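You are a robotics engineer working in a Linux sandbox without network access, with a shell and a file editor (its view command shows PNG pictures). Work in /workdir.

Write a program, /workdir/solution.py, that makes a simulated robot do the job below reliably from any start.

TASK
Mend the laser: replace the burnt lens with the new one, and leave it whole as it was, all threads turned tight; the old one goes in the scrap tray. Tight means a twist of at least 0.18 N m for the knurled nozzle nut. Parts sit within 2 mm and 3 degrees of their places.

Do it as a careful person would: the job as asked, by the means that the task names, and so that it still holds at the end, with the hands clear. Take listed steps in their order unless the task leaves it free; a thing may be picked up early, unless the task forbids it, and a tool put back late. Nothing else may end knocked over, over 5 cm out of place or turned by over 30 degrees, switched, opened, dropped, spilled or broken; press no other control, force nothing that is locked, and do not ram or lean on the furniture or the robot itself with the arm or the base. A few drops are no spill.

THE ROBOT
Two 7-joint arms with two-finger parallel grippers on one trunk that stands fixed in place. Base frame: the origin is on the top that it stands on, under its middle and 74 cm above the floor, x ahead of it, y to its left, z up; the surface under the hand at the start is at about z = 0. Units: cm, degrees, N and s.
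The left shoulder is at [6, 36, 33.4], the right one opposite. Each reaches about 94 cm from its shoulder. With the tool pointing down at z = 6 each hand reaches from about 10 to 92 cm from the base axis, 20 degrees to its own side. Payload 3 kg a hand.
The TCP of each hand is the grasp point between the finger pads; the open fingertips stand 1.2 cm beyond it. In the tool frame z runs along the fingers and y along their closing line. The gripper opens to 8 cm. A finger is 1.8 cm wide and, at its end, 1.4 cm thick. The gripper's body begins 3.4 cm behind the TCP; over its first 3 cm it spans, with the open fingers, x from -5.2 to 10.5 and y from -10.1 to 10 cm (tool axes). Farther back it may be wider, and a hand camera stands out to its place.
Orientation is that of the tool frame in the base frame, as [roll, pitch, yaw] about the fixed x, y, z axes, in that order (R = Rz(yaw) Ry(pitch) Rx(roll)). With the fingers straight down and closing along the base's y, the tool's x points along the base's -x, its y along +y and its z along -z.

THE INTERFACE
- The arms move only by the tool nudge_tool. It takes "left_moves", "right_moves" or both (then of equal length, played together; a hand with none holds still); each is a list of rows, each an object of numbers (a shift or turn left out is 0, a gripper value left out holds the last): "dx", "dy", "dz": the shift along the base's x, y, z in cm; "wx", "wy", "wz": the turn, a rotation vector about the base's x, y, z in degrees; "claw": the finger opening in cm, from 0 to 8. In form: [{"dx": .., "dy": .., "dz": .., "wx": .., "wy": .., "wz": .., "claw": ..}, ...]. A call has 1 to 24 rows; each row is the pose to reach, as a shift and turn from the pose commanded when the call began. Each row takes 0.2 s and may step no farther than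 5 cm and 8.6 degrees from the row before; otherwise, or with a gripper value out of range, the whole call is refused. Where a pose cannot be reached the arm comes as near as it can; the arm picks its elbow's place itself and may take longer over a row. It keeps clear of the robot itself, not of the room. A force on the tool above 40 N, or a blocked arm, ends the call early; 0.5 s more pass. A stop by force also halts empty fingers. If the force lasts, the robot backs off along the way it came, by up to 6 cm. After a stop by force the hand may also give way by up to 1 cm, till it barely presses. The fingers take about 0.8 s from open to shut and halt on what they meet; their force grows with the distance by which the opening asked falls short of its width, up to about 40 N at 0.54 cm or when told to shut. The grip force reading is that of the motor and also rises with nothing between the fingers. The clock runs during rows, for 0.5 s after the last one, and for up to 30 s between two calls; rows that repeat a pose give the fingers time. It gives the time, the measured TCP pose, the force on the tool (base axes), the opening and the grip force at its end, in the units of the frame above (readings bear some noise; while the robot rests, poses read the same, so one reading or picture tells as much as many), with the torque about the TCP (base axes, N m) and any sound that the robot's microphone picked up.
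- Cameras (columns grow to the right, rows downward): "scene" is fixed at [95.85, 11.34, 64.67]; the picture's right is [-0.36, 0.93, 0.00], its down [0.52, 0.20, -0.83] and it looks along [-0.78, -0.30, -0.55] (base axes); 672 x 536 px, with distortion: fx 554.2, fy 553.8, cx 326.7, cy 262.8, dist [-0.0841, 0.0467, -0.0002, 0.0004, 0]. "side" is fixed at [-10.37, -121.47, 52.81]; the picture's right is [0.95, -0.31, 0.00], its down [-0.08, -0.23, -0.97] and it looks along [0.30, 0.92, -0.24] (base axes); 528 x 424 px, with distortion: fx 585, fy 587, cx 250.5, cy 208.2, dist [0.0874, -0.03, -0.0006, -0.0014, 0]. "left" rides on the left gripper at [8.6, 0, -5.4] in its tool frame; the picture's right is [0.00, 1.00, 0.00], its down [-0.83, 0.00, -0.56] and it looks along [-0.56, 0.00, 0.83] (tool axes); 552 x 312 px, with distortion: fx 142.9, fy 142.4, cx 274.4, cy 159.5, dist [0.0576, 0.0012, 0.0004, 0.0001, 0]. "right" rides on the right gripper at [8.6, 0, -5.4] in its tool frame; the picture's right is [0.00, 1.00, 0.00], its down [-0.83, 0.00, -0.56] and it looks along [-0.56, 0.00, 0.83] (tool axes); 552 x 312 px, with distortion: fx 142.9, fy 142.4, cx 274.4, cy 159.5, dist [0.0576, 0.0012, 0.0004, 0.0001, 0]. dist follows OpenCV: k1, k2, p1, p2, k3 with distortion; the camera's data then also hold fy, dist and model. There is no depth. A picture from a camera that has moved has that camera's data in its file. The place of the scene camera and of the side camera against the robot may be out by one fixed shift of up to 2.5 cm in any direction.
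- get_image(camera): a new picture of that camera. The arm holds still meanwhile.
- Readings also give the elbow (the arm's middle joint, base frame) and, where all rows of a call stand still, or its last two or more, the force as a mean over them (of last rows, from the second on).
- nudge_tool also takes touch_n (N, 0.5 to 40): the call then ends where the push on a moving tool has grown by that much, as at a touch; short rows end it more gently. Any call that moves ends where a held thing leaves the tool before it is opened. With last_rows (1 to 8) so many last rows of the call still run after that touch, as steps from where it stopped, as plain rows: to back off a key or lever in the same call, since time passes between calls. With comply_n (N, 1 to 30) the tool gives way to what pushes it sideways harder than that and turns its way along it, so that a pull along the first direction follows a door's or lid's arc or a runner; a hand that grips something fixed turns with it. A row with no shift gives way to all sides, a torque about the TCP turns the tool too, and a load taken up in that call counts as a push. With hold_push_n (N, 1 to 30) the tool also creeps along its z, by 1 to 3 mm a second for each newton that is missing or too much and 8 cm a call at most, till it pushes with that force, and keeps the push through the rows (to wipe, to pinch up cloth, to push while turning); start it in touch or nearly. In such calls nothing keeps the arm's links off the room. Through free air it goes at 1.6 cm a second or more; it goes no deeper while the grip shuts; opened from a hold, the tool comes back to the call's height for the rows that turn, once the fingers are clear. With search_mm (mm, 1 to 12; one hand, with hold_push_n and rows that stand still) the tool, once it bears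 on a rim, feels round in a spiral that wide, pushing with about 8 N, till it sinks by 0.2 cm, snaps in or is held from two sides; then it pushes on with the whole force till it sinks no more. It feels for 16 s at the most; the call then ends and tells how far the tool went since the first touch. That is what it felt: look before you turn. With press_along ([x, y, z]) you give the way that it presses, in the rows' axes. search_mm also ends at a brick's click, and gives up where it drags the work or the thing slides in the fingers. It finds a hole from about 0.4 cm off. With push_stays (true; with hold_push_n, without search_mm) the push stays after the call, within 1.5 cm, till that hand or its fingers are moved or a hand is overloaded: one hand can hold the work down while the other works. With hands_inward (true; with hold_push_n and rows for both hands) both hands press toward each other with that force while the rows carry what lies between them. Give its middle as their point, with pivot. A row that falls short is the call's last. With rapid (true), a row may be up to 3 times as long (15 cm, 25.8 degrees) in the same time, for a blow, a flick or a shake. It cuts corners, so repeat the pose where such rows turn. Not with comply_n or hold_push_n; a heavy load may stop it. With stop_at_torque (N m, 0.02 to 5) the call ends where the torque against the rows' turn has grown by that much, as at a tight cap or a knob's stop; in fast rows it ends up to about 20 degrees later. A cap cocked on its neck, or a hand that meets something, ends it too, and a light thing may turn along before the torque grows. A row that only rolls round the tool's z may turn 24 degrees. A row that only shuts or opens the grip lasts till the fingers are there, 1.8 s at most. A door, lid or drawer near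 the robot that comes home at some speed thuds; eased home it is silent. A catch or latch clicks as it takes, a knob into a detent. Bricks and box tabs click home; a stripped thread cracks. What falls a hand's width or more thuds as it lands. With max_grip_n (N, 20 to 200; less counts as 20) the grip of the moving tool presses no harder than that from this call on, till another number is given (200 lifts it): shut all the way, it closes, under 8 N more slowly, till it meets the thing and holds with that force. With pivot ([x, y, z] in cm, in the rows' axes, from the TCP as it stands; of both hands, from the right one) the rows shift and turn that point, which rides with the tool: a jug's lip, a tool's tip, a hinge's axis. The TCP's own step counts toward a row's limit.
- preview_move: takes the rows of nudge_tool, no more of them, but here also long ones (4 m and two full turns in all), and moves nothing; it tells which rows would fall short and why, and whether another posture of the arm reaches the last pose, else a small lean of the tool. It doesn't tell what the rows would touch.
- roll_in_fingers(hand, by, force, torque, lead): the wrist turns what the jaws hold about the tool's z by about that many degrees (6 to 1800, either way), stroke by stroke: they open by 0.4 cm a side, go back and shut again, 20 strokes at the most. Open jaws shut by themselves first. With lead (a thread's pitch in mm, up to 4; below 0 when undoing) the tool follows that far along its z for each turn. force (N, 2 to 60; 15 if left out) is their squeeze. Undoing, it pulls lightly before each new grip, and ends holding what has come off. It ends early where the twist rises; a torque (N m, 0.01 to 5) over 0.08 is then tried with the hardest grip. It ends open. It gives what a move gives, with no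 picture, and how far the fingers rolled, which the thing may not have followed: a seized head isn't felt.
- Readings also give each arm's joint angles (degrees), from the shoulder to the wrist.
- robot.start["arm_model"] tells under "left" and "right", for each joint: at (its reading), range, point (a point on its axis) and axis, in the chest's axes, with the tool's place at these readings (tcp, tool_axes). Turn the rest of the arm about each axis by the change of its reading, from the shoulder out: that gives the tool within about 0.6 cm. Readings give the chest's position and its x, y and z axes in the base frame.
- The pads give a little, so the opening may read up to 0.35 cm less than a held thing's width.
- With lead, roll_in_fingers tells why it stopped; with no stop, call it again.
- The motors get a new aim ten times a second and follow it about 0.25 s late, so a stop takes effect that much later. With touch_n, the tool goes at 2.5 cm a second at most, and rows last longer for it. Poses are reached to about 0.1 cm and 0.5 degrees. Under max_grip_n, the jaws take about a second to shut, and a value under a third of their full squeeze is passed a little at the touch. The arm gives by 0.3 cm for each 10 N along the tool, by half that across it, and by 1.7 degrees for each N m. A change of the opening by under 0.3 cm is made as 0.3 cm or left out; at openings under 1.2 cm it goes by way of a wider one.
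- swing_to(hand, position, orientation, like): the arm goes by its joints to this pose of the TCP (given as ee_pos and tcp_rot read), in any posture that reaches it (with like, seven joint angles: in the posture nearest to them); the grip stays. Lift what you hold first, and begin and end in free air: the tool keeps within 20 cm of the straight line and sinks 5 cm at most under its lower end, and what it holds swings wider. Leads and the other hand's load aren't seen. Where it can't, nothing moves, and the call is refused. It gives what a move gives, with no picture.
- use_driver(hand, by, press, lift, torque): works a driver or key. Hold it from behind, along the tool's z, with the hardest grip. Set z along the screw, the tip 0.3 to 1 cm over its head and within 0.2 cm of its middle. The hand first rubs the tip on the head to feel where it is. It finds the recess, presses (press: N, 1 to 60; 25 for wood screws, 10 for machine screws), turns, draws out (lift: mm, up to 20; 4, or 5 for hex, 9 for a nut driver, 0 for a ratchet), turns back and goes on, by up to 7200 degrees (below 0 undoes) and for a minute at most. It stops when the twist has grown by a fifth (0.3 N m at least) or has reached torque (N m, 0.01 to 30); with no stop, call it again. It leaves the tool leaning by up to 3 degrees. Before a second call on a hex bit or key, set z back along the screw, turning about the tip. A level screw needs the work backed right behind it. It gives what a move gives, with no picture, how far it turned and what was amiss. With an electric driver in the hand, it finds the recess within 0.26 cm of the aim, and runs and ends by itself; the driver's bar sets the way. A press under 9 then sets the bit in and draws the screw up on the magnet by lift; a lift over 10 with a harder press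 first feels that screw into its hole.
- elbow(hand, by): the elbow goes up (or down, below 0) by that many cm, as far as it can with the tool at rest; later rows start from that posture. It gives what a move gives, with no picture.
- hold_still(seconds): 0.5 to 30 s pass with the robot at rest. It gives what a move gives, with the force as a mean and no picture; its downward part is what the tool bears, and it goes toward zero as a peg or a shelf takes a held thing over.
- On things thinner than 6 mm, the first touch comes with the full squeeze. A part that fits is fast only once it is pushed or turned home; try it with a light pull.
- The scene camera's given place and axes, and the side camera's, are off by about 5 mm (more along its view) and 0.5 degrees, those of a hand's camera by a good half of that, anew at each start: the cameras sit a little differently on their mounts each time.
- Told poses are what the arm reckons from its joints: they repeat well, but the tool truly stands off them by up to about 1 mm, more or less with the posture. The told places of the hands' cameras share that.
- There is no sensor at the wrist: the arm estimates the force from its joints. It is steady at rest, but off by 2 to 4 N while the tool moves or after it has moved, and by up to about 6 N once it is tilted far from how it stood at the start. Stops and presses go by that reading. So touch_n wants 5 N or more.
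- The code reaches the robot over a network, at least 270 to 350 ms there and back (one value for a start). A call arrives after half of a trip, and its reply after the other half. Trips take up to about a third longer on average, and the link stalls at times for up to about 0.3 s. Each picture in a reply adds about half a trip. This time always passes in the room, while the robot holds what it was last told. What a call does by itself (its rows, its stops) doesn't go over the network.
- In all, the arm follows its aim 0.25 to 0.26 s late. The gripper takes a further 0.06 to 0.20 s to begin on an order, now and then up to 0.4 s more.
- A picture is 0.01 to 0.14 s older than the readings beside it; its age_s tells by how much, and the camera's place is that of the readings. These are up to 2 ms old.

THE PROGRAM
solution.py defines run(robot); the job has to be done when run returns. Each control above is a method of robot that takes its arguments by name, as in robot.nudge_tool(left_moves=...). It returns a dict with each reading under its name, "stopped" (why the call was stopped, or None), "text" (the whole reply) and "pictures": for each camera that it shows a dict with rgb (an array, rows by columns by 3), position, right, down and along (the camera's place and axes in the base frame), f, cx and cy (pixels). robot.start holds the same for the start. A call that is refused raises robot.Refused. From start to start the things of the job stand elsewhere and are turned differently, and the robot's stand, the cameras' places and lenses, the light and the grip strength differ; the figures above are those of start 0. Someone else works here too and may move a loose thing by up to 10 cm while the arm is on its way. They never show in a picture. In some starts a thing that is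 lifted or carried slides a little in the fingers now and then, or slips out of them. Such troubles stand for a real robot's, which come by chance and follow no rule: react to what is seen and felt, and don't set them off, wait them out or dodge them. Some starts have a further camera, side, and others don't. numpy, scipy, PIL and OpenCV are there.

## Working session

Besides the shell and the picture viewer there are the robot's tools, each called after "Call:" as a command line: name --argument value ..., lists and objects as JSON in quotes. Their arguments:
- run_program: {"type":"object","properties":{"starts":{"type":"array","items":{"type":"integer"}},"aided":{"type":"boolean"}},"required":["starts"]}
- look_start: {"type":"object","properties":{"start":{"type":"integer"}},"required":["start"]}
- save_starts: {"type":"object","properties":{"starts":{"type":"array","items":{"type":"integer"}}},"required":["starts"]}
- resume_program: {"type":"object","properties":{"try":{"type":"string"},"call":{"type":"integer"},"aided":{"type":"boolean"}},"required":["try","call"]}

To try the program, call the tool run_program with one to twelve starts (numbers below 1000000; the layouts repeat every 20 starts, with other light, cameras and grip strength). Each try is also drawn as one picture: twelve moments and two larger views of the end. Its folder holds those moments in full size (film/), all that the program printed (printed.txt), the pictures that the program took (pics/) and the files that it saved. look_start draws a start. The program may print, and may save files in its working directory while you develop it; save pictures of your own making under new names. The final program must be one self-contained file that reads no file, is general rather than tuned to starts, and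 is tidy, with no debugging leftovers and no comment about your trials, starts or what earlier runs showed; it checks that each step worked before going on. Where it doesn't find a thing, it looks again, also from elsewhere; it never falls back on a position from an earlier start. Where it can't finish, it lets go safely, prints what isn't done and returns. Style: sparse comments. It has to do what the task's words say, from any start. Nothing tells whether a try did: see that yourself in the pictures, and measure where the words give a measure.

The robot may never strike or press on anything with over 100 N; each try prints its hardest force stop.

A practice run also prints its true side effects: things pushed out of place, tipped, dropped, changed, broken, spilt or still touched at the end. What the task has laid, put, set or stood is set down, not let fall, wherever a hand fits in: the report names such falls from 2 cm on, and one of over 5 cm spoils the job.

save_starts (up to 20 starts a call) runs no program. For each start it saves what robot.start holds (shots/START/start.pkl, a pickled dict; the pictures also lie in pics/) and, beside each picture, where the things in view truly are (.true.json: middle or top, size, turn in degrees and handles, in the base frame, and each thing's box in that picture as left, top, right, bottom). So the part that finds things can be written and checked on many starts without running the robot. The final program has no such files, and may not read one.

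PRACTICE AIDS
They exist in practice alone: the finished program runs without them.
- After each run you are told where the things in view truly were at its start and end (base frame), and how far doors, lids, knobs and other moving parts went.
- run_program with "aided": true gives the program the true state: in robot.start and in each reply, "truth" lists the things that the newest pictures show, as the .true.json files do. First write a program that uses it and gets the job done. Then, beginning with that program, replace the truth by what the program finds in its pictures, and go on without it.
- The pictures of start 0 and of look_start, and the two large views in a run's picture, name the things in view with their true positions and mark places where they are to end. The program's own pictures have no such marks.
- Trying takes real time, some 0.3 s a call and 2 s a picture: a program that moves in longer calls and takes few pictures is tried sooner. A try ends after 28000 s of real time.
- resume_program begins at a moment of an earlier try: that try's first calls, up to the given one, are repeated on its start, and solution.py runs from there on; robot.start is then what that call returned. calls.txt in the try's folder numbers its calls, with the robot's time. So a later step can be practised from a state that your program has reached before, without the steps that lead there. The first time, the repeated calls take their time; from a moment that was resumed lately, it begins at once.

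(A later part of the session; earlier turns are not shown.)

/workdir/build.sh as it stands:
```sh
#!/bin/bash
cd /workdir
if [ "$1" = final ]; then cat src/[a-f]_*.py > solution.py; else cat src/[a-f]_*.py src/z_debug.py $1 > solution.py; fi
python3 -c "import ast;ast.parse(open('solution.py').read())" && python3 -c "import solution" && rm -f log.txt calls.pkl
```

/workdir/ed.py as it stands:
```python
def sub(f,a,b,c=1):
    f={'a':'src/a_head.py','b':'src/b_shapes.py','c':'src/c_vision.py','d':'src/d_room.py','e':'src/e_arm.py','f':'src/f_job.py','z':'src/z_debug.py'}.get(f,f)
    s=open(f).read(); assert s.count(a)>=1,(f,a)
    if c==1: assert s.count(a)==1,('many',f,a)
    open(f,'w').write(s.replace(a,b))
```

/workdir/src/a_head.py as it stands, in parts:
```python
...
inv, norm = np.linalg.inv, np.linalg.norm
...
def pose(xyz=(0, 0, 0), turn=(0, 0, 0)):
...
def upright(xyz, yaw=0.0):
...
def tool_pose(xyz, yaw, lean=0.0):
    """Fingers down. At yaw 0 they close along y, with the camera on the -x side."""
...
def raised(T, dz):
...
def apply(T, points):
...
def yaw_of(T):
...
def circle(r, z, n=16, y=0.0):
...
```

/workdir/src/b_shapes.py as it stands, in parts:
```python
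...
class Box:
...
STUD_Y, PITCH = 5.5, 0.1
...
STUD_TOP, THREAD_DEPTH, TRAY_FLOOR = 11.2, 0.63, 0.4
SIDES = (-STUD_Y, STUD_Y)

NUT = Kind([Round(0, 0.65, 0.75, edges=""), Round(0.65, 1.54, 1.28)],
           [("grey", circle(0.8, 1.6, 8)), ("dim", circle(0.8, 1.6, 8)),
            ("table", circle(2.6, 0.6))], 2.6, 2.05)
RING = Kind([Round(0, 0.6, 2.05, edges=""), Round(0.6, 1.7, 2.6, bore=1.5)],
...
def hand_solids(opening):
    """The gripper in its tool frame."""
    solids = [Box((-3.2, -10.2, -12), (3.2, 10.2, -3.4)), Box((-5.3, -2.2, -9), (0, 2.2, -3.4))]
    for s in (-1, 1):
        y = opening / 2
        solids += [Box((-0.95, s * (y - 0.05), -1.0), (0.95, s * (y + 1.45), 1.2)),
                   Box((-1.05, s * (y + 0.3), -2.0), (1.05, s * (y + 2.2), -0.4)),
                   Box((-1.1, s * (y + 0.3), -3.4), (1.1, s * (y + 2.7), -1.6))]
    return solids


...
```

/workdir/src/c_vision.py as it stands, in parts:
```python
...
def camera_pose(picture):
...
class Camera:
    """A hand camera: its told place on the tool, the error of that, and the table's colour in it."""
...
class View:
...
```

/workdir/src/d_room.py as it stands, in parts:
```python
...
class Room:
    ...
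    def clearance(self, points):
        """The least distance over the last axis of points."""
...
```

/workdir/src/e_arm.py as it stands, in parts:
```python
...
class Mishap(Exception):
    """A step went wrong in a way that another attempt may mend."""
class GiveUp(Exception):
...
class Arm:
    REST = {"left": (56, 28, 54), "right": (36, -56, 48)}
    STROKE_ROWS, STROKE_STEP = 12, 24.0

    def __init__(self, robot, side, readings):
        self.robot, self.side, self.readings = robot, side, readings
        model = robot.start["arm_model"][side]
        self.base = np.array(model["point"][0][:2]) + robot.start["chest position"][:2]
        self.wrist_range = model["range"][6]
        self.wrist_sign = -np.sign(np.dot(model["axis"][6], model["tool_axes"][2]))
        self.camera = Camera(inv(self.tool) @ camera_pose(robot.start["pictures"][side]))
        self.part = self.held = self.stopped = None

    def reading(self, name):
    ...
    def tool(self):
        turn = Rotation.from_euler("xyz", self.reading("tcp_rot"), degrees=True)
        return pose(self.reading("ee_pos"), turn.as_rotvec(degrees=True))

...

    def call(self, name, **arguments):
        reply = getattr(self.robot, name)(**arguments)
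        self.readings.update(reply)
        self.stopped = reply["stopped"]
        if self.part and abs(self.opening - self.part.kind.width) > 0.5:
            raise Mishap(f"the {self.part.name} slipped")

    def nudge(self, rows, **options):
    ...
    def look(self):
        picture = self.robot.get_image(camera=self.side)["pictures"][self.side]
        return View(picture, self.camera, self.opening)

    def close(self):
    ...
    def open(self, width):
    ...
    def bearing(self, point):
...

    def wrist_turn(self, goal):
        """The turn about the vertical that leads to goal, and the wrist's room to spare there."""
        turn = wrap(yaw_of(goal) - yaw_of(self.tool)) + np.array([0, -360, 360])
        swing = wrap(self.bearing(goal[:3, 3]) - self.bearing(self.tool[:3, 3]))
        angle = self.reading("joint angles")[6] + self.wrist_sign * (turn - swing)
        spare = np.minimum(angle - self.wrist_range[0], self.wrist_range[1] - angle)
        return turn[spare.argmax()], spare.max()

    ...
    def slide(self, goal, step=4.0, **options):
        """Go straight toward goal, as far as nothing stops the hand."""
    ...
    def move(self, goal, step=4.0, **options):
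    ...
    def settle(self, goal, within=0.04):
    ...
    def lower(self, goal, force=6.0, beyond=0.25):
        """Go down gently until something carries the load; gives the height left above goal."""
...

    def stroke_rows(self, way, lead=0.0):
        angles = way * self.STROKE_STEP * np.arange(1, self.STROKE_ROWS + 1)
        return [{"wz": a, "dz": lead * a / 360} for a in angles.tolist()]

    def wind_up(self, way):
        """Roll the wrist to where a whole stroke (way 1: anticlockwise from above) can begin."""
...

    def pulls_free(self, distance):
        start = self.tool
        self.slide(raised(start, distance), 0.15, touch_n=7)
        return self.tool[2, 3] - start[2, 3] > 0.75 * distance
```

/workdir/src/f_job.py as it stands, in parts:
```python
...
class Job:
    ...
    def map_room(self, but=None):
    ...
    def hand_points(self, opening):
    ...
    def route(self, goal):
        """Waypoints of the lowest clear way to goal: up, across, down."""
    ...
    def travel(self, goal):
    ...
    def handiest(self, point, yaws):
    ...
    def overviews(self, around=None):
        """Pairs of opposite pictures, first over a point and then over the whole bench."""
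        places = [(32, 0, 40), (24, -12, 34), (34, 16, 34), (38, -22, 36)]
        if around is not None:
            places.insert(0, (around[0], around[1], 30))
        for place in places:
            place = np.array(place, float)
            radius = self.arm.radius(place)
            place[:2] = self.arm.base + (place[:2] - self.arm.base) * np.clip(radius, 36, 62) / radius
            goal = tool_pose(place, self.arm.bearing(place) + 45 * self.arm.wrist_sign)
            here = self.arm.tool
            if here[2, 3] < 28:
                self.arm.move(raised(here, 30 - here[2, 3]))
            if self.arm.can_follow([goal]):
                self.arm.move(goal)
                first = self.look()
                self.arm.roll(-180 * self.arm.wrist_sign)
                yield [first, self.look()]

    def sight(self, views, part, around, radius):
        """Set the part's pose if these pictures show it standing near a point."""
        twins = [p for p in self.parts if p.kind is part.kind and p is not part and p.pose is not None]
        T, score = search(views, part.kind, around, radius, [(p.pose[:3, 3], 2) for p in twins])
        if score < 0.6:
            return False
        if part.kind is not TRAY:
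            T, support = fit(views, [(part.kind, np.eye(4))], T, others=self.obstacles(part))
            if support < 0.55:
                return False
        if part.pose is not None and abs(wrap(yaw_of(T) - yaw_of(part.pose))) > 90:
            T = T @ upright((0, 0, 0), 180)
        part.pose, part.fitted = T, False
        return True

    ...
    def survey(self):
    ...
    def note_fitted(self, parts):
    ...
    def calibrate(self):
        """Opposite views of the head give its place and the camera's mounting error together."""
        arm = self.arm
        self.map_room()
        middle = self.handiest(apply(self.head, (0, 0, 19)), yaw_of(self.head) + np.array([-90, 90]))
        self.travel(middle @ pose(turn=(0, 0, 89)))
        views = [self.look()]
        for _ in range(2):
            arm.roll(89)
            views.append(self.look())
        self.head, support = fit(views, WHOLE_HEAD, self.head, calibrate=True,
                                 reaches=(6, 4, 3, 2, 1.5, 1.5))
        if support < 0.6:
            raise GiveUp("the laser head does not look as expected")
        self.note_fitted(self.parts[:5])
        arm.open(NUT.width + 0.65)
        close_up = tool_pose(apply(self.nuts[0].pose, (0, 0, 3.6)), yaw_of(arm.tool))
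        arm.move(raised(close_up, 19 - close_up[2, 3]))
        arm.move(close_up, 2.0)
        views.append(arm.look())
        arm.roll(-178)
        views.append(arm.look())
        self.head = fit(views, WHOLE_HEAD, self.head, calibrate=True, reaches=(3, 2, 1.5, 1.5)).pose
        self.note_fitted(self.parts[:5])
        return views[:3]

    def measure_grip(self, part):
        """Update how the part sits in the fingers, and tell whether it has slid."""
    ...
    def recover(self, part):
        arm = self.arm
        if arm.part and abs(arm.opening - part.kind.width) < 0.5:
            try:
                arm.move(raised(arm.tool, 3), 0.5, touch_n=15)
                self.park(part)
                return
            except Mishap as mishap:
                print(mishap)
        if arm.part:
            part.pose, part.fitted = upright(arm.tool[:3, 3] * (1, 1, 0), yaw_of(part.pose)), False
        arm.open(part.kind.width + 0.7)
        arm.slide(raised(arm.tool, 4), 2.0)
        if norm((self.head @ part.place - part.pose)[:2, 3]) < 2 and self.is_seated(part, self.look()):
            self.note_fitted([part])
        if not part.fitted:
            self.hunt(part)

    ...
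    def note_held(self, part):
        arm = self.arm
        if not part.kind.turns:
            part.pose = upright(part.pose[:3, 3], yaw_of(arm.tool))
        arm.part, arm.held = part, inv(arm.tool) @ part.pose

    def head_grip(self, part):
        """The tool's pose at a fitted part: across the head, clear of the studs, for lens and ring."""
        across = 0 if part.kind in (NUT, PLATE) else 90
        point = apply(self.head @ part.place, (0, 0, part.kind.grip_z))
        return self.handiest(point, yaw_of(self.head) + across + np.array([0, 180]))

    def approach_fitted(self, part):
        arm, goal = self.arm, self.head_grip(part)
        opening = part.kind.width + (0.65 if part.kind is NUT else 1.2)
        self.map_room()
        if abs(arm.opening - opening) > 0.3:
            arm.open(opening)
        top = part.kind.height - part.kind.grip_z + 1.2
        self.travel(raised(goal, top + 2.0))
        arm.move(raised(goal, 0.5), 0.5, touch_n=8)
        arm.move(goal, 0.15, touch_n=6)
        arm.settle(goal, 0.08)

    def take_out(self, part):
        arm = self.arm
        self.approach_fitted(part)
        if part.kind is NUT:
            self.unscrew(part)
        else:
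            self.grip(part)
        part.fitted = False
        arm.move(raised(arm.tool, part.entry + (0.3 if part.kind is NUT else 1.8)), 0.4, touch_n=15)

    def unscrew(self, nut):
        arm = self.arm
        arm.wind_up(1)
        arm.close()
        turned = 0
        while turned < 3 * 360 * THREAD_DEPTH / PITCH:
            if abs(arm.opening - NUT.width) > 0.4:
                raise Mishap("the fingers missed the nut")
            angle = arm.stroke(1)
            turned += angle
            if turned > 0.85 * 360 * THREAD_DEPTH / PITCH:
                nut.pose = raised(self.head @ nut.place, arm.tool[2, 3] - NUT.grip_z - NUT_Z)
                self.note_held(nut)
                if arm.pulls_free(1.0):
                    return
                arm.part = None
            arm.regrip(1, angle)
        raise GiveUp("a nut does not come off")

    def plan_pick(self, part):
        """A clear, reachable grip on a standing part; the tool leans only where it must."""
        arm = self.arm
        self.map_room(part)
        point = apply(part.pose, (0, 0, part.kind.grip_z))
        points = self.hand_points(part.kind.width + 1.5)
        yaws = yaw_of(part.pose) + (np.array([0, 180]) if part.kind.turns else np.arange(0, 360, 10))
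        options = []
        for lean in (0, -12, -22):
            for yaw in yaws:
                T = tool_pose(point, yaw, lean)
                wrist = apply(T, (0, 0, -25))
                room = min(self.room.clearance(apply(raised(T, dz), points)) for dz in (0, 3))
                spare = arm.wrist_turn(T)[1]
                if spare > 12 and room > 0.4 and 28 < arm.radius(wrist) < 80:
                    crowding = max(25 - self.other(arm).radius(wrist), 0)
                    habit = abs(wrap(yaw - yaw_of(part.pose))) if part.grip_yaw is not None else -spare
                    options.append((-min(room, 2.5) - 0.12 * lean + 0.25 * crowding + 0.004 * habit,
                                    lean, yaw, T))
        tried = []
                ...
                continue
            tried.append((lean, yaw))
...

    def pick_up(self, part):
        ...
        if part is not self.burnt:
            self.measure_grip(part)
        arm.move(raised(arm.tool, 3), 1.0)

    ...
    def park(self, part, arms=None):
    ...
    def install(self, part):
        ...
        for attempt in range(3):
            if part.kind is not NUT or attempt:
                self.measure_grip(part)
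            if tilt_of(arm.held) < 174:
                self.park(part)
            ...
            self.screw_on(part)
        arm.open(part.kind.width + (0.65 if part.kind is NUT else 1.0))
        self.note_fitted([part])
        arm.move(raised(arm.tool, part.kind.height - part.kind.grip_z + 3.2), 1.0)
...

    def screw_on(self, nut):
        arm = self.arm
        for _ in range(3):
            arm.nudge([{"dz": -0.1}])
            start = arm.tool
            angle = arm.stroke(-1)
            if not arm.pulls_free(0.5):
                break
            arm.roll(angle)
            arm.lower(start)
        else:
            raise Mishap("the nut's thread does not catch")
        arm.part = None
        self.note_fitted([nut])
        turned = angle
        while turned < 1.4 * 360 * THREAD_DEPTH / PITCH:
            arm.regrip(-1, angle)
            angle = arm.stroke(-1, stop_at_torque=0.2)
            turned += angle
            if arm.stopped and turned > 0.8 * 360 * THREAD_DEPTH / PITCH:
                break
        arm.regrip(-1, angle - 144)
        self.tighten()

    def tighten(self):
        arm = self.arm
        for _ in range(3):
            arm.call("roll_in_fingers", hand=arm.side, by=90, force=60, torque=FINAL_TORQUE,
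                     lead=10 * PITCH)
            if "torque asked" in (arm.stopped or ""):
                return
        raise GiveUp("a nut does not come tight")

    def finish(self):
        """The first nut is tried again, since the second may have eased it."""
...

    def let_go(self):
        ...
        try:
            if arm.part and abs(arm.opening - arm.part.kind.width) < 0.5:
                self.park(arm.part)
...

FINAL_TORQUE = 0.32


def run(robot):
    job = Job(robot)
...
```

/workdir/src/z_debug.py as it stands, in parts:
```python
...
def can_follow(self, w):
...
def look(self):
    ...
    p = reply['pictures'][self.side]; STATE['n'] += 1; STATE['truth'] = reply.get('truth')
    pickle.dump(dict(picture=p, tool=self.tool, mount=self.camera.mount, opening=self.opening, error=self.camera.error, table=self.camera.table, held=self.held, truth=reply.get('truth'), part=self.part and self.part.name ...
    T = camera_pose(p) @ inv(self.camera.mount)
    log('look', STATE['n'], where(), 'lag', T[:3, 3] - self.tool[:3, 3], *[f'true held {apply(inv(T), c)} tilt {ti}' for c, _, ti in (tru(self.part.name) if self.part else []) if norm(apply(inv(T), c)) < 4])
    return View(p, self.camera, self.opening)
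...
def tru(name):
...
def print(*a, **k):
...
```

View /workdir/v/m.png

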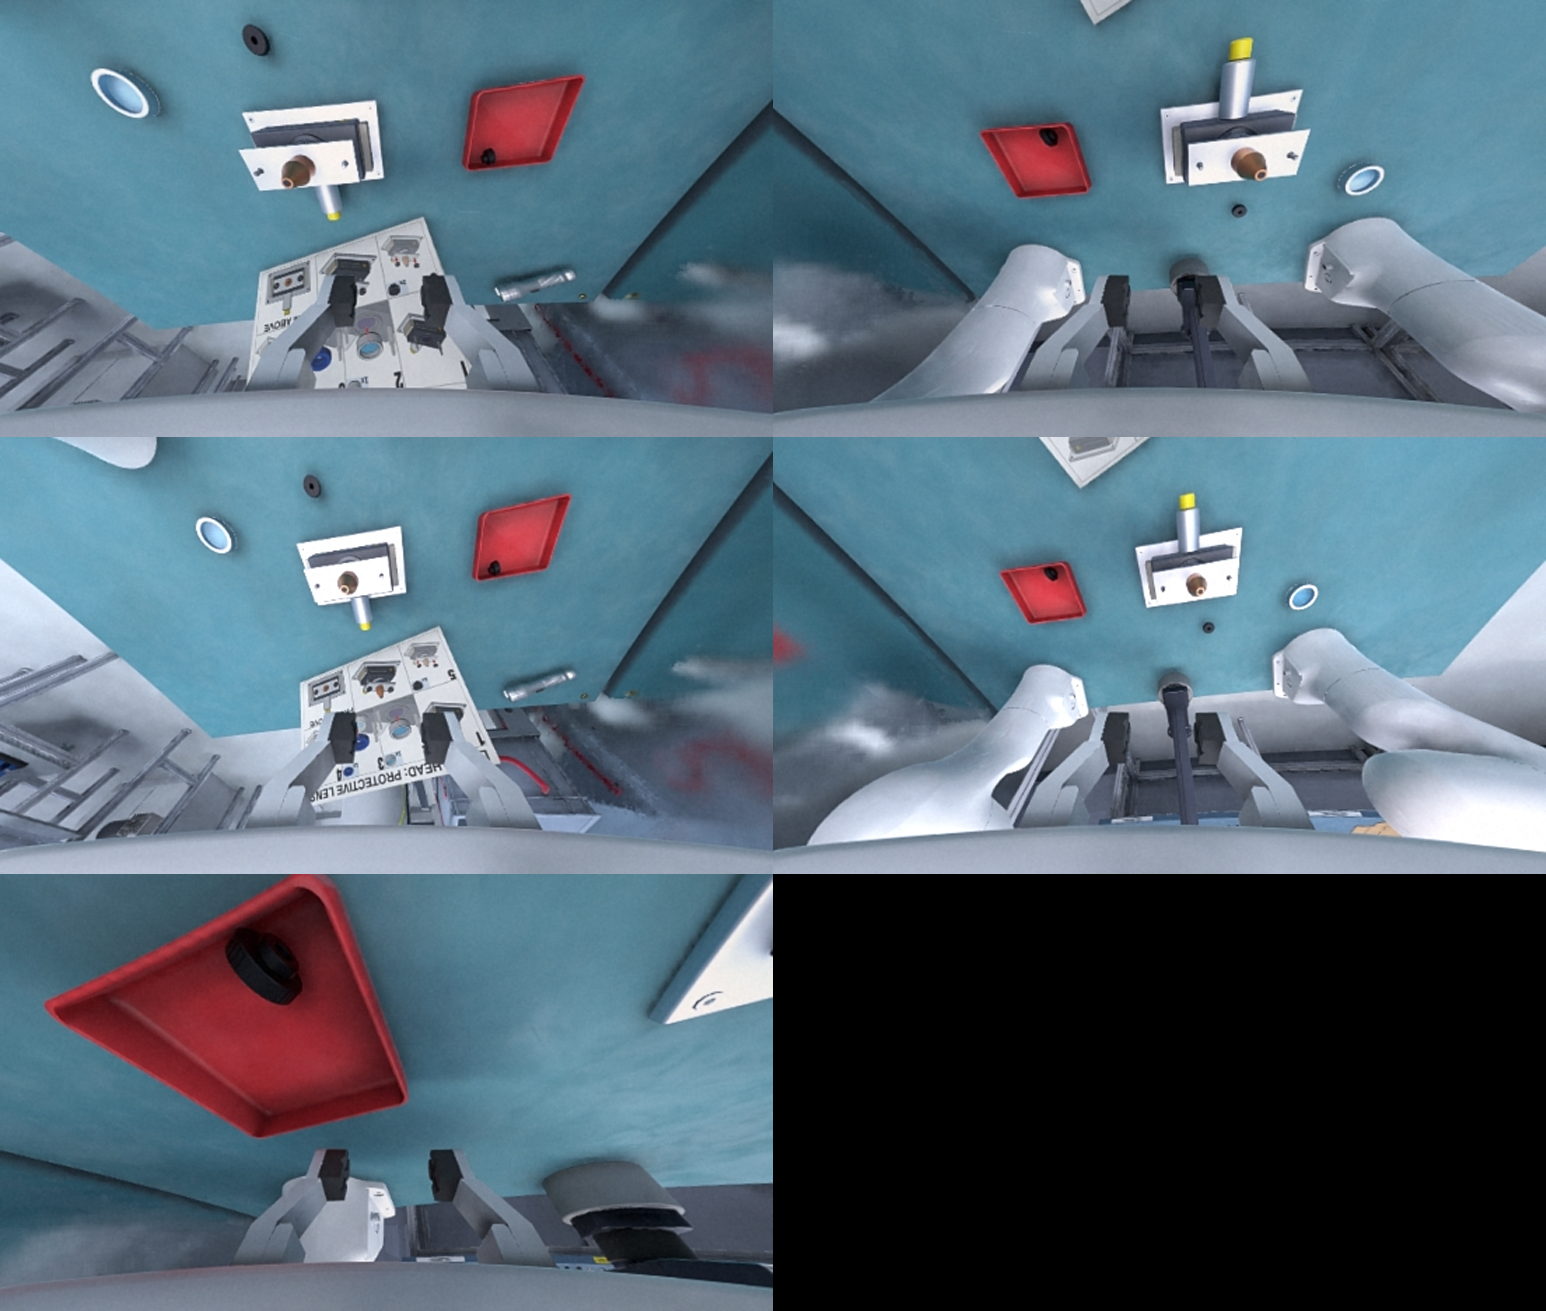

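```bash
cd /workdir; cp -r src /tmp/src_v1; cat > /tmp/p1.py <<'E'
exec(open('/workdir/ed.py').read())
sub('e','''        self.camera = Camera(inv(self.tool) @ camera_pose(robot.start["pictures"][side]))
        self.part = self.held = self.stopped = None
''','''        self.bias, self.bias_samples = np.zeros(3), []
        self.camera = Camera(inv(self.tool) @ camera_pose(robot.start["pictures"][side]))
        self.part = self.held = self.width = self.stopped = None
''')
sub('e','''pose(self.reading("ee_pos"), turn''','''pose(self.bias + self.reading("ee_pos"), turn''')
sub('e','''        if self.part and abs(self.opening - self.part.kind.width) > 0.5:
            raise''','''        if self.part and not self.holding():
            raise''')
sub('e','''    def call(self, name''','''    def holding(self):
        return self.part is not None and abs(self.opening - self.width) < 0.5

    def call(self, name''')
sub('e','''        return View(picture, self.camera, self.opening)
''','''        self.learn_bias(np.array(picture["position"]))
        return View(picture, self.camera, self.opening)

    def learn_bias(self, eye):
        """Split the camera's told place into its mount and a steady bias of the pose readings."""
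        self.bias_samples.append(np.c_[np.eye(3), self.tool[:3, :3], eye - self.reading("ee_pos")])
        rows = np.vstack(self.bias_samples + [0.1 * np.eye(3, 7)])
        x = np.linalg.lstsq(rows[:, :6], rows[:, 6], rcond=None)[0]
        self.bias, self.camera.mount[:3, 3] = x[:3], x[3:]
''')
s=open('src/e_arm.py').read()
i=s.index('    def stroke_rows'); j=s.index('    def pulls_free')
s=s[:i]+'''    def roll_rows(self, angle, rise=0.0):
        n = int(abs(angle) / self.ROLL_STEP) + 1
        return [{"wz": float(angle * k / n), "dz": float(rise * k / n)} for k in range(1, n + 1)]

    def roll(self, angle):
        self.nudge(self.roll_rows(angle))

    def wind_up_angle(self, way):
        """The roll to where a whole stroke (way 1: anticlockwise from above) can begin."""
        centred = self.wrist_sign * (np.mean(self.wrist_range) - self.reading("joint angles")[6])
        return centred - way * self.STROKE / 2

    def stroke(self, angle, **options):
        """Turn a gripped nut along its thread."""
        self.nudge(self.roll_rows(angle, PITCH * angle / 360), **options)

    def regrip(self, way, height):
        """Let go of the nut, wind the wrist up and take the nut again at this height."""
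        rows = self.roll_rows(self.wind_up_angle(way), height - self.tool[2, 3])
        self.part = self.held = None
        self.nudge([{"claw": NUT_OPENING}] + rows + [{**rows[-1], "claw": 0}], max_grip_n=200)
        if abs(self.opening - NUT.width) > 0.4:
            raise Mishap("the fingers missed the nut")

'''+s[j:]
s=s.replace('STROKE_ROWS, STROKE_STEP = 12, 24.0','STROKE, ROLL_STEP = 285.0, 23.9')
open('src/e_arm.py','w').write(s)
sub('b','''("table", circle(2.6, 0.6))], 2.6, 2.05)''','''("table", circle(2.6, 0.6))], 2.6, 1.6)''')
sub('b','''SIDES = (''','''ABOVE_NOZZLE, NUT_OPENING, TIGHT = 11.85, 3.25, 0.2
SIDES = (''')
sub('b','''Box((-5.3, -2.2, -9), (0, 2.2, -3.4))''','''Box((-5.3, -2.2, -9), (0, 2.2, -4.5))''')
sub('f','''        arm.open(NUT.width + 0.65)''','''        arm.open(NUT_OPENING)''')
sub('f','''        if arm.part and abs(arm.opening - part.kind.width) < 0.5:''','''        if arm.holding():''')
sub('f','''            if arm.part and abs(arm.opening - arm.part.kind.width) < 0.5:''','''            if arm.holding():''')
sub('f','''        arm.part, arm.held = part, inv(arm.tool) @ part.pose''','''        arm.part, arm.held, arm.width = part, inv(arm.tool) @ part.pose, arm.opening''')
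sub('f','''        return self.handiest(point, yaw_of(self.head) + across''','''        if part.kind is NUT:
            point[2] = ABOVE_NOZZLE
        return self.handiest(point, yaw_of(self.head) + across''')
sub('f','''        opening = part.kind.width + (0.65 if part.kind is NUT else 1.2)
''','''        opening = NUT_OPENING if part.kind is NUT else part.kind.width + 1.2
''')
s=open('src/f_job.py').read()
i=s.index('    def unscrew'); j=s.index('    def plan_pick')
s=s[:i]+'''    def unscrew(self, nut):
        arm = self.arm
        for rise in np.arange(1, 20) * PITCH * arm.STROKE / 360:
            arm.regrip(1, ABOVE_NOZZLE)
            arm.stroke(arm.STROKE)
            if rise > 0.9 * THREAD_DEPTH:
                nut.pose = raised(self.head @ nut.place, THREAD_DEPTH)
                self.note_held(nut)
                if arm.pulls_free(1.0):
                    return
        raise GiveUp("a nut does not come off")

'''+s[j:]
i=s.index('    def screw_on'); j=s.index('    def finish')
s=s[:i]+'''    def screw_on(self, nut):
        arm = self.arm
        for _ in range(3):
            arm.roll(arm.wind_up_angle(-1))
            arm.nudge([{"dz": -0.1}])
            start = arm.tool
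            arm.stroke(-arm.STROKE)
            if not arm.pulls_free(0.5):
                break
            arm.lower(raised(arm.tool, start[2, 3] - arm.tool[2, 3]))
        else:
            raise Mishap("the nut's thread does not catch")
        arm.open(NUT_OPENING)
        self.note_fitted([nut])
        arm.settle(tool_pose(self.head_grip(nut)[:3, 3], yaw_of(arm.tool)), 0.06)
        for _ in range(int(360 * THREAD_DEPTH / PITCH / arm.STROKE) - 1):
            arm.regrip(-1, ABOVE_NOZZLE)
            arm.stroke(-arm.STROKE, stop_at_torque=3 * TIGHT)
        self.tighten()

    def tighten(self):
        """Turn on until the nut twice withstands the twist, read against the hand at ease."""
        arm, held_out = self.arm, 0
        for _ in range(14):
            arm.regrip(-1, ABOVE_NOZZLE)
            arm.stroke(-90 if held_out else -180, stop_at_torque=3 * TIGHT)
            loaded = arm.reading("wrist_torque")[2]
            arm.open(NUT_OPENING)
            held_out = held_out + 1 if loaded - arm.reading("wrist_torque")[2] >= TIGHT else 0
            if held_out == 2:
                return
        raise GiveUp("a nut does not come tight")

'''+s[j:]
s=s.replace('''FINAL_TORQUE = 0.32


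''','')
s=s.replace('''        if part.kind is NUT:
            self.measure_grip(part)
            arm.wind_up(-1)
            place = upright(place[:3, 3], yaw_of(arm.tool @ arm.held))
''','')
s=s.replace('''            if part.kind is not NUT or attempt:
                self.measure_grip(part)
''','''            self.measure_grip(part)
''')
s=s.replace('''        arm.open(part.kind.width + (0.65 if part.kind is NUT else 1.0))
''','''        else:
            arm.open(part.kind.width + 1.0)
''')
open('src/f_job.py','w').write(s)
sub('z','''    T = camera_pose(p) @ inv(self.camera.mount)
''','''    self.learn_bias(np.array(p['position']))
    T = camera_pose(p) @ inv(self.camera.mount)
''')
sub('z',"mount=self.camera.mount,","mount=self.camera.mount.copy(), side=self.side, parts=[(q.pose, q.fitted) for q in STATE['job'].parts], tag=STATE.get('tag'),")
E
python3 /tmp/p1.py; grep -n "Tz" runs/015_start4/log.txt | head -0; cat runs/015_start4/printed.txt
```

```text
rest [0.15, 0.13, 0.14, 0.12, 0.14, 0.16]
['left_contact_force: [1.8, 0.5, -0.5]', 'left_mean force: [1.75, 0.52, -0.51]', 'left_wrist_torque: [-0.03, -0.05, 0.15]', 'left_gripper_force: 45.1']
undo 8 [0.17, 0.18, 0.19, 0.16] [0.26, 0.24, 0.23, 0.23] -82
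-67 0.22 [0.17, 0.17, 0.17, 0.15] [0.12, 0.12, 0.11, 0.12] twist 0.05
-82 0.17 [0.15, 0.14, 0.14, 0.14] [0.1, 0.12, 0.1, 0.11] twist 0.04
-92 0.31 [0.28, 0.28, 0.28, 0.3] [0.22, 0.21, 0.2, 0.21] twist 0.08
-100 0.3 [0.19, 0.19, 0.15, 0.17] [0.08, 0.08, 0.08, 0.1] twist 0.09
-108 0.29 [0.29, 0.17, 0.13, 0.14] [0.05, 0.07, 0.07, 0.06] twist 0.12
-115 0.46 [0.36, 0.25, 0.32, 0.27] [0.11, 0.13, 0.14, 0.12] twist 0.17
-115 0.25 [0.13, 0.1, 0.22, 0.05] [0.07, 0.07, 0.08, 0.09] twist 0.05
-124 0.6 [0.41, 0.35, 0.36, 0.3] [0.18, 0.17, 0.16, 0.15] twist 0.19
-127 0.42 [0.27, 0.15, 0.2, 0.21] [0.05, 0.03, 0.06, 0.05] twist 0.16
44.8
```

```bash
cd /workdir; cat > /tmp/p2.py <<'E'
exec(open('/workdir/ed.py').read())
sub('f','''            held_out = held_out + 1 if loaded - arm.reading("wrist_torque")[2] >= TIGHT else 0
''','''            held_out += loaded - arm.reading("wrist_torque")[2] >= TIGHT
''')
sub('e','''    def wrist_turn(self''','''    def within_reach(self, point):
        """The nearest point on the same bearing where the elbow stays ahead of the shoulder."""
        least = np.interp(point[2], (8, 20, 30, 40), (32, 39, 45, 48))
        radius = self.radius(point)
        return np.r_[self.base + (point[:2] - self.base) * np.clip(radius, least, 70) / radius, point[2]]

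    def wrist_turn(self''')
sub('f','''            place = np.array(place, float)
            radius = self.arm.radius(place)
            place[:2] = self.arm.base + (place[:2] - self.arm.base) * np.clip(radius, 36, 62) / radius
''','''            place = self.arm.within_reach(np.array(place, float))
''')
sub('f','''    def sight(self''','''    def close_views(self, point):
        """Three pictures from round a point, taken as low as the hand can turn there."""
        arm = self.arm
        self.map_room()
        hand = self.hand_points(arm.opening)
        sweep = np.vstack([apply(tool_pose((0, 0, 0), yaw), hand) for yaw in range(0, 360, 30)])
        for height in np.arange(point[2] + 7, 34, 1.5):
            place = arm.within_reach(np.r_[point[:2], height])
            goal = tool_pose(place, arm.bearing(place) + 75 * arm.wrist_sign)
            if self.room.clearance(place + sweep) >= 1.5 and arm.can_follow(self.route(goal)):
                self.travel(goal)
                views = [self.look()]
                for _ in range(2):
                    arm.roll(-120 * arm.wrist_sign)
                    views.append(self.look())
                return views
        return []

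    def sight(self''')
E
python3 /tmp/p2.py; cat > x4.py <<'E'

def run(robot):
    job = Job(robot); job.survey(); arm = job.arm
    rng = np.random.default_rng(int(abs(arm.tool[0, 3] * 1e4)))
    def drop(part, idx):
        job.map_room(part)
        seat = apply(job.head @ part.place, (0, 0, 0))
        a = rng.uniform(0, 2 * np.pi)
        if part.kind is NUT: a = np.radians(rng.uniform(-100, 100) + 90 * np.sign(part.place[1, 3]))
        elif rng.random() < 0.6: a = np.radians(rng.uniform(-40, 40) + rng.choice([0, 180]))
        d = rng.uniform(1.5, 5.5) if part.kind is NUT else rng.uniform(3, 7) if part is job.plate else rng.uniform(1.5, 6.5)
        u = np.array([np.cos(a), np.sin(a), 0])
        far = pose(12 * u) @ arm.tool
        way = job.route(far)
        if len(way) > 1: arm.move(way[0], 3.0)
        arm.move(pose(d * u) @ arm.tool, 3.0)
        arm.open(part.kind.width + 0.7)
        part.fitted = False; part.pose = upright(arm.tool[:3, 3] * (1, 1, 0))
        arm.slide(raised(arm.tool, 4), 2.0)
        STATE['tag'] = (idx, 'drop'); job.look()
        STATE['tag'] = (idx, 'over'); next(job.overviews(part.pose[:3, 3]))
        cands = tru(part.name)
        if part.kind is NUT and cands:
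            o = job.nuts[1 - idx].pose[:3, 3] + (0, 0, 0.8)
            cands = [c for c in cands if norm(np.array(c[0]) - o) > 1.0]
        print(part.name, 'd %.1f a %.0f' % (d, np.degrees(a)), cands and (np.array(cands[0][0]) - job.head[:3, 3]).round(1), cands and cands[0][2])
        if not cands: part.pose = upright((70, -60, 0)); return
        c = np.array(cands[0][0]); part.pose = upright(c - (0, 0, part.kind.height / 2))
        STATE['tag'] = (idx, 'close'); job.close_views(c); STATE['tag'] = None
    for idx, part in enumerate(job.parts[:6]):
        try:
            if part is job.lens:
                job.pick_up(part); job.map_room(part)
                job.travel(raised(job.head_grip(part), 2.6))
            else:
                job.take_out(part)
            if part is job.plate and rng.random() < 0.5: job.park(part)
            else: drop(part, idx)
        except (Mishap, GiveUp) as e:
            print(part.name, e); arm.open(min(arm.opening + 0.7, 8)); arm.slide(raised(arm.tool, 10), 2.0)
E
./build.sh x4.py
```

```text
(no output)
```

Call:
run_program --starts '[1,2,5,6,7,8,9,10,14,17]' --aided true

```text
start 1: the program ran to its end; ended at 419 s after 201 calls; force stops 0; side effects: wh burnt was dropped, not set down; picture: runs/016_start1/film.png
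truly, at the start (base frame, cm): lens middle [24.2, -30.3, 1.0], turned 108.0 degrees; pressure ring middle [26.0, -6.0, 8.1], turned -90.0 degrees; gas nozzle middle [26.0, -6.0, 12.0], turned -90.0 degrees; knurled nozzle nut middle [26.0, -0.5, 10.6], turned -90.0 degrees; knurled nozzle nut middle [26.0, -11.5, 10.6], turned -90.0 degrees; burnt lens middle [26.0, -6.0, 6.9], turned -90.0 degrees; leaflet middle [56.1, -13.8, 13.3], turned -74.0 degrees
truly, at the end (base frame, cm): lens middle [16.7, -8.0, 1.4], turned 12.0 degrees; pressure ring middle [43.2, -13.3, 0.9], turned 134.0 degrees; gas nozzle middle [13.2, -4.1, 3.0], turned -128.0 degrees; knurled nozzle nut middle [27.3, 5.7, 0.8], turned -159.0 degrees; knurled nozzle nut middle [29.4, -22.3, 1.1], turned -109.0 degrees; burnt lens middle [37.3, -13.5, 1.0], turned 90.0 degrees; scrap tray top [26.0, 24.0, 0.4], turned -90.0 degrees; scrap tray middle [26.0, 24.0, 1.4], turned -90.0 degrees; leaflet middle [56.1, -13.8, 13.3], turned -74.0 degrees
nozzle nut the nozzle nut slipped
nozzle nut d 4.5 a 26 [ 1.4 11.7  0.8] 180
gas nozzle d 4.2 a 166 [-12.6   2.1   3.5] 11
pressure ring d 4.9 a -33 [16.2 -6.9  0.9] 0
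burnt lens d 4.6 a -37 [11.4 -7.5  1. ] 0
new lens d 4.1 a 182 [-9.2 -2.   1.4] 171

start 2: the program ran to its end; ended at 411 s after 208 calls; force stops 0; side effects: none; picture: runs/016_start2/film.png
truly, at the start (base frame, cm): lens middle [29.9, -28.3, 1.0], turned -42.0 degrees; pressure ring middle [26.0, -6.0, 8.1], turned -90.0 degrees; gas nozzle middle [26.0, -6.0, 12.0], turned -90.0 degrees; knurled nozzle nut middle [26.0, -0.5, 10.6], turned -90.0 degrees; knurled nozzle nut middle [26.0, -11.5, 10.6], turned -90.0 degrees; burnt lens middle [26.0, -6.0, 6.9], turned -90.0 degrees; scrap tray top [26.0, 24.0, 0.4], turned -90.0 degrees; leaflet middle [56.7, -4.0, 13.3], turned -106.0 degrees
truly, at the end (base frame, cm): lens middle [30.1, -38.1, 1.0], turned -46.0 degrees; pressure ring middle [39.6, -12.7, 0.9], turned -109.0 degrees; gas nozzle middle [8.1, -12.3, 1.7], turned -55.0 degrees; knurled nozzle nut middle [44.4, 0.0, 0.8], turned -38.0 degrees; knurled nozzle nut middle [8.0, -24.8, 0.8], turned -145.0 degrees; burnt lens middle [6.6, -5.0, 1.0], turned -92.0 degrees; scrap tray top [26.0, 24.0, 0.4], turned -90.0 degrees; leaflet middle [56.7, -4.0, 13.3], turned -106.0 degrees
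nozzle nut d 2.2 a -8 [ 2.2 -5.8 10.6] 0
nozzle nut d 4.2 a 20 [18.5  6.   0.8] 0
gas nozzle d 5.7 a 216 [-17.8  -6.3   1.7] 112
pressure ring d 4.6 a 333 [13.7 -6.7  0.9] 0
burnt lens d 4.5 a 178 [-19.3   1.    1. ] 180
new lens the fingers missed the new lens

start 5: the program ran to its end; ended at 397 s after 186 calls; force stops 0; side effects: none; picture: runs/016_start5/film.png
truly, at the start (base frame, cm): lens middle [26.5, -20.1, 1.0], turned 138.0 degrees; pressure ring middle [26.0, -1.0, 8.1], turned -90.0 degrees; gas nozzle middle [26.0, -1.0, 12.0], turned -90.0 degrees; knurled nozzle nut middle [26.0, 4.5, 10.6], turned -90.0 degrees; knurled nozzle nut middle [26.0, -6.5, 10.6], turned -90.0 degrees; burnt lens middle [26.0, -1.0, 6.9], turned -90.0 degrees; scrap tray top [26.0, 29.0, 0.4], turned -90.0 degrees; leaflet middle [55.1, -5.6, 13.3], turned -100.0 degrees; torch middle [63.0, 43.0, 2.2], turned -70.0 degrees
truly, at the end (base frame, cm): lens middle [24.6, 0.8, 8.9], turned 135.0 degrees; pressure ring middle [31.4, -0.1, 6.5], turned -95.0 degrees; gas nozzle middle [12.0, -8.0, 3.0], turned -110.0 degrees; knurled nozzle nut middle [43.0, 8.3, 1.1], turned 155.0 degrees; knurled nozzle nut middle [25.5, -18.3, 1.1], turned 30.0 degrees; burnt lens middle [25.9, -1.0, 7.0], turned -90.0 degrees; scrap tray top [26.0, 29.0, 0.4], turned -90.0 degrees; leaflet middle [55.2, -5.7, 13.3], turned -100.0 degrees; scrap tray middle [26.0, 29.0, 1.4], turned -90.0 degrees
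nozzle nut d 5.4 a -95 [ -0.6 -17.2   1.1] 44
nozzle nut d 4.8 a 3 [16.9  9.4  1.1] 44
gas nozzle the left hand was held up on its way
pressure ring d 1.9 a 7 [1.9 0.4 8.8] 0
burnt lens the left hand was held up on its way
new lens d 1.9 a 128 [-1.5  1.9  8.9] 0

start 6: the program ran to its end; ended at 439 s after 215 calls; force stops 0; side effects: wh burnt was dropped, not set down; picture: runs/016_start6/film.png
truly, at the start (base frame, cm): lens middle [14.9, -9.1, 1.0], turned 19.0 degrees; pressure ring middle [31.0, -11.0, 8.1], turned -90.0 degrees; gas nozzle middle [31.0, -11.0, 12.0], turned -90.0 degrees; knurled nozzle nut middle [31.0, -5.5, 10.6], turned -90.0 degrees; knurled nozzle nut middle [31.0, -16.5, 10.6], turned -90.0 degrees; burnt lens middle [31.0, -11.0, 6.9], turned -90.0 degrees; scrap tray top [31.0, 19.0, 0.4], turned -90.0 degrees; leaflet middle [57.0, -10.6, 13.3], turned -97.0 degrees; torch middle [68.0, 33.0, 2.2], turned -70.0 degrees
truly, at the end (base frame, cm): lens middle [31.0, -12.1, 7.6], turned 67.0 degrees; pressure ring middle [41.0, -5.2, 0.9], turned 26.0 degrees; gas nozzle middle [46.9, -5.5, 2.7], turned -80.0 degrees; knurled nozzle nut middle [47.4, 4.3, 0.8], turned 105.0 degrees; knurled nozzle nut middle [38.3, -17.8, 1.3], turned 65.0 degrees; burnt lens middle [40.5, -25.5, 1.0], turned -168.0 degrees; scrap tray top [31.0, 19.0, 0.4], turned -90.0 degrees; leaflet middle [57.2, -10.6, 13.3], turned -96.0 degrees; scrap tray middle [31.0, 19.0, 1.4], turned -90.0 degrees
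nozzle nut d 3.8 a -17 [ 7.3 -6.8  1.3] 90
nozzle nut d 4.0 a 33 [16.3 15.2  0.8] 180
gas nozzle d 4.3 a 25 [15.5  5.4  2.7] 140
pressure ring d 3.2 a 16 [9.9 5.7 0.9] 180
burnt lens d 6.0 a -6 [  9.4 -14.6   1. ] 0
new lens d 1.5 a 274 [-0.1 -1.2  7.6] 14

start 7: the program ran to its end; ended at 408 s after 202 calls; force stops 0; side effects: none; picture: runs/016_start7/film.png
truly, at the start (base frame, cm): lens middle [21.5, -19.0, 1.0], turned -141.0 degrees; pressure ring middle [31.0, -1.0, 8.1], turned -90.0 degrees; gas nozzle middle [31.0, -1.0, 12.0], turned -90.0 degrees; knurled nozzle nut middle [31.0, 4.5, 10.6], turned -90.0 degrees; knurled nozzle nut middle [31.0, -6.5, 10.6], turned -90.0 degrees; burnt lens middle [31.0, -1.0, 6.9], turned -90.0 degrees; scrap tray top [31.0, 29.0, 0.4], turned -90.0 degrees; leaflet middle [56.2, -1.1, 13.3], turned -81.0 degrees; torch middle [68.0, 43.0, 2.2], turned -70.0 degrees; scrap tray middle [31.0, 29.0, 1.4], turned -90.0 degrees
truly, at the end (base frame, cm): lens middle [22.6, -5.0, 2.3], turned -144.0 degrees; pressure ring middle [40.1, -8.2, 0.9], turned 97.0 degrees; gas nozzle middle [17.9, 0.0, 3.0], turned 90.0 degrees; knurled nozzle nut middle [16.3, -6.0, 1.6], turned -149.0 degrees; knurled nozzle nut middle [45.6, -22.3, 0.8], turned 60.0 degrees; burnt lens middle [22.2, -1.2, 1.5], turned -97.0 degrees; scrap tray top [31.0, 29.0, 0.4], turned -90.0 degrees; leaflet middle [56.3, -1.1, 13.3], turned -81.0 degrees; scrap tray middle [31.0, 29.0, 1.4], turned -90.0 degrees
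nozzle nut d 4.4 a -21 [ 14.7 -21.3   0.8] 180
nozzle nut d 1.6 a 12 [ 1.7  6.  10.6] 0
pressure ring d 5.1 a 0 [ 9.2 -7.2  0.9] 0
burnt lens d 5.8 a 174 [-8.6 -0.2  1.4] 169
new lens d 4.7 a 182 [-8.3 -4.   2.3] 144

start 8: the program ran to its end; ended at 437 s after 200 calls; force stops 0; side effects: wh burnt was dropped, not set down; picture: runs/016_start8/film.png
truly, at the start (base frame, cm): lens middle [23.0, -11.5, 1.0], turned -13.0 degrees; pressure ring middle [31.0, 4.0, 8.1], turned -90.0 degrees; gas nozzle middle [31.0, 4.0, 12.0], turned -90.0 degrees; knurled nozzle nut middle [31.0, 9.5, 10.6], turned -90.0 degrees; knurled nozzle nut middle [31.0, -1.5, 10.6], turned -90.0 degrees; burnt lens middle [31.0, 4.0, 6.9], turned -90.0 degrees; scrap tray top [31.0, 34.0, 0.4], turned -90.0 degrees; leaflet middle [53.8, 4.0, 13.3], turned -84.0 degrees; scrap tray middle [31.0, 34.0, 1.4], turned -90.0 degrees
truly, at the end (base frame, cm): lens middle [24.2, 0.5, 2.8], turned 162.0 degrees; pressure ring middle [43.2, -46.0, 0.9], turned -154.0 degrees; gas nozzle middle [17.9, 4.0, 3.0], turned 90.0 degrees; knurled nozzle nut middle [18.0, -1.6, 1.6], turned -151.0 degrees; knurled nozzle nut middle [28.9, -9.7, 0.8], turned -36.0 degrees; burnt lens middle [21.9, 0.3, 1.5], turned -148.0 degrees; scrap tray top [31.0, 34.0, 0.4], turned -90.0 degrees; leaflet middle [53.8, 4.0, 13.3], turned -84.0 degrees; scrap tray middle [31.0, 34.0, 1.4], turned -90.0 degrees
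nozzle nut d 2.6 a -140 [ -2.2 -13.7   0.8] 180
nozzle nut the nozzle nut slipped
pressure ring d 6.4 a 284 [ 12.1 -50.    0.9] 180
burnt lens d 4.7 a 222 [-9.2 -3.6  1.5] 168
new lens d 5.9 a 215 [-6.9 -3.5  2.8] 158

start 9: the program ran to its end; ended at 347 s after 171 calls; force stops 0; side effects: none; picture: runs/016_start9/film.png
truly, at the start (base frame, cm): lens middle [35.2, -19.2, 1.0], turned -6.0 degrees; pressure ring middle [26.0, -6.0, 8.1], turned -90.0 degrees; gas nozzle middle [26.0, -6.0, 12.0], turned -90.0 degrees; knurled nozzle nut middle [26.0, -0.5, 10.6], turned -90.0 degrees; knurled nozzle nut middle [26.0, -11.5, 10.6], turned -90.0 degrees; burnt lens middle [26.0, -6.0, 6.9], turned -90.0 degrees; scrap tray top [26.0, 24.0, 0.4], turned -90.0 degrees; leaflet middle [53.1, 4.9, 13.3], turned -86.0 degrees; torch middle [63.0, 38.0, 2.2], turned -70.0 degrees
truly, at the end (base frame, cm): 
nozzle nut d 2.3 a -115 [  1.6 -17.9   0.8] 180
nozzle nut d 3.4 a 133  
pressure ring d 5.5 a -20  
burnt lens d 2.4 a 282  
new lens d 4.0 a -9

start 10: the program ran to its end; ended at 317 s after 147 calls; force stops 3, the hardest at 59 N; side effects: none; picture: runs/016_start10/film.png
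truly, at the start (base frame, cm): lens middle [29.7, -19.2, 1.0], turned 51.0 degrees; pressure ring middle [31.0, -1.0, 8.1], turned -90.0 degrees; gas nozzle middle [31.0, -1.0, 12.0], turned -90.0 degrees; knurled nozzle nut middle [31.0, 4.5, 10.6], turned -90.0 degrees; knurled nozzle nut middle [31.0, -6.5, 10.6], turned -90.0 degrees; burnt lens middle [31.0, -1.0, 6.9], turned -90.0 degrees; scrap tray top [31.0, 29.0, 0.4], turned -90.0 degrees; leaflet middle [62.7, -13.4, 13.3], turned -96.0 degrees; scrap tray middle [31.0, 29.0, 1.4], turned -90.0 degrees
truly, at the end (base frame, cm): lens middle [31.2, -1.1, 15.9], turned 104.0 degrees; pressure ring middle [31.0, -1.0, 8.1], turned -90.0 degrees; gas nozzle middle [31.0, -1.0, 12.0], turned -90.0 degrees; knurled nozzle nut middle [33.0, 4.1, 10.6], turned 25.0 degrees; knurled nozzle nut middle [25.6, -13.9, 0.8], turned -141.0 degrees; burnt lens middle [31.0, -1.0, 6.9], turned -90.0 degrees; scrap tray top [31.0, 29.0, 0.4], turned -90.0 degrees; leaflet middle [62.7, -13.4, 13.3], turned -96.0 degrees; scrap tray middle [31.0, 29.0, 1.4], turned -90.0 degrees
nozzle nut d 4.9 a -147 [ -5.5 -13.    0.8] 180
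nozzle nut d 1.8 a -3 [ 1.7  5.3 10.6] 0
gas nozzle the gas nozzle slipped
pressure ring the left hand was held up on its way
burnt lens the left hand was held up on its way
new lens the left hand was held up on its way

start 14: the program ran to its end; ended at 401 s after 227 calls; force stops 0; side effects: wh nut1 on the floor; picture: runs/016_start14/film.png
truly, at the start (base frame, cm): lens middle [27.1, -30.4, 1.0], turned 5.0 degrees; pressure ring middle [26.0, -6.0, 8.1], turned -90.0 degrees; gas nozzle middle [26.0, -6.0, 12.0], turned -90.0 degrees; knurled nozzle nut middle [26.0, -0.5, 10.6], turned -90.0 degrees; knurled nozzle nut middle [26.0, -11.5, 10.6], turned -90.0 degrees; burnt lens middle [26.0, -6.0, 6.9], turned -90.0 degrees; scrap tray top [26.0, 24.0, 0.4], turned -90.0 degrees; leaflet middle [52.9, -8.8, 13.3], turned -104.0 degrees
truly, at the end (base frame, cm): lens middle [24.4, -6.2, 9.5], turned 36.0 degrees; pressure ring middle [15.4, -1.8, 1.4], turned -34.0 degrees; gas nozzle middle [10.2, -1.5, 3.0], turned -131.0 degrees; knurled nozzle nut middle [2.3, 7.9, 1.3], turned 117.0 degrees; knurled nozzle nut middle [-171.2, -113.2, -72.7], turned -161.0 degrees; burnt lens middle [23.8, -6.4, 7.6], turned -90.0 degrees; scrap tray top [26.0, 24.0, 0.4], turned -90.0 degrees; leaflet middle [52.9, -8.8, 13.3], turned -104.0 degrees; scrap tray middle [26.0, 24.0, 1.4], turned -90.0 degrees
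nozzle nut d 4.7 a -144 [-197.1 -107.2  -72.7] 90
nozzle nut d 3.7 a 172 [-23.6  13.9   1.3] 90
gas nozzle d 4.1 a 160 [-15.7   4.5   3. ] 0
pressure ring d 1.8 a 114 [-2.5  3.2  7.8] 38
burnt lens d 2.2 a 190 [-2.1 -0.4  7.6] 0
new lens d 1.7 a 188 [-1.5 -0.2  9.5] 0

start 17: the program ran to its end; ended at 455 s after 223 calls; force stops 0; side effects: wh nut1 on the floor; picture: runs/016_start17/film.png
truly, at the start (base frame, cm): lens middle [18.3, -18.7, 1.0], turned -42.0 degrees; pressure ring middle [26.0, -1.0, 8.1], turned -90.0 degrees; gas nozzle middle [26.0, -1.0, 12.0], turned -90.0 degrees; knurled nozzle nut middle [26.0, 4.5, 10.6], turned -90.0 degrees; knurled nozzle nut middle [26.0, -6.5, 10.6], turned -90.0 degrees; burnt lens middle [26.0, -1.0, 6.9], turned -90.0 degrees; leaflet middle [48.6, -4.3, 13.3], turned -71.0 degrees; torch middle [63.0, 43.0, 2.2], turned -70.0 degrees
truly, at the end (base frame, cm): lens middle [10.7, 2.9, 2.0], turned -124.0 degrees; pressure ring middle [10.7, 7.0, 0.9], turned -74.0 degrees; gas nozzle middle [9.9, -6.0, 3.0], turned -130.0 degrees; knurled nozzle nut middle [23.4, 19.8, 1.3], turned 144.0 degrees; knurled nozzle nut middle [128.3, -93.5, -72.7], turned 177.0 degrees; burnt lens middle [28.2, 3.9, 8.6], turned -109.0 degrees; scrap tray top [26.1, 30.0, 0.4], turned -87.0 degrees; scrap tray middle [26.1, 30.0, 1.4], turned -87.0 degrees; leaflet middle [48.6, -4.3, 13.3], turned -71.0 degrees
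nozzle nut d 2.6 a -63 [102.4 -92.4 -72.7] 90
nozzle nut d 2.3 a 57 [-2.5 20.9  1.3] 90
pressure ring d 4.1 a 197 [-14.6   6.1   0.9] 0
burnt lens d 5.2 a 64 [2.3 4.9 8.6] 90
new lens d 6.1 a 187 [-15.2   4.    2. ] 28
```

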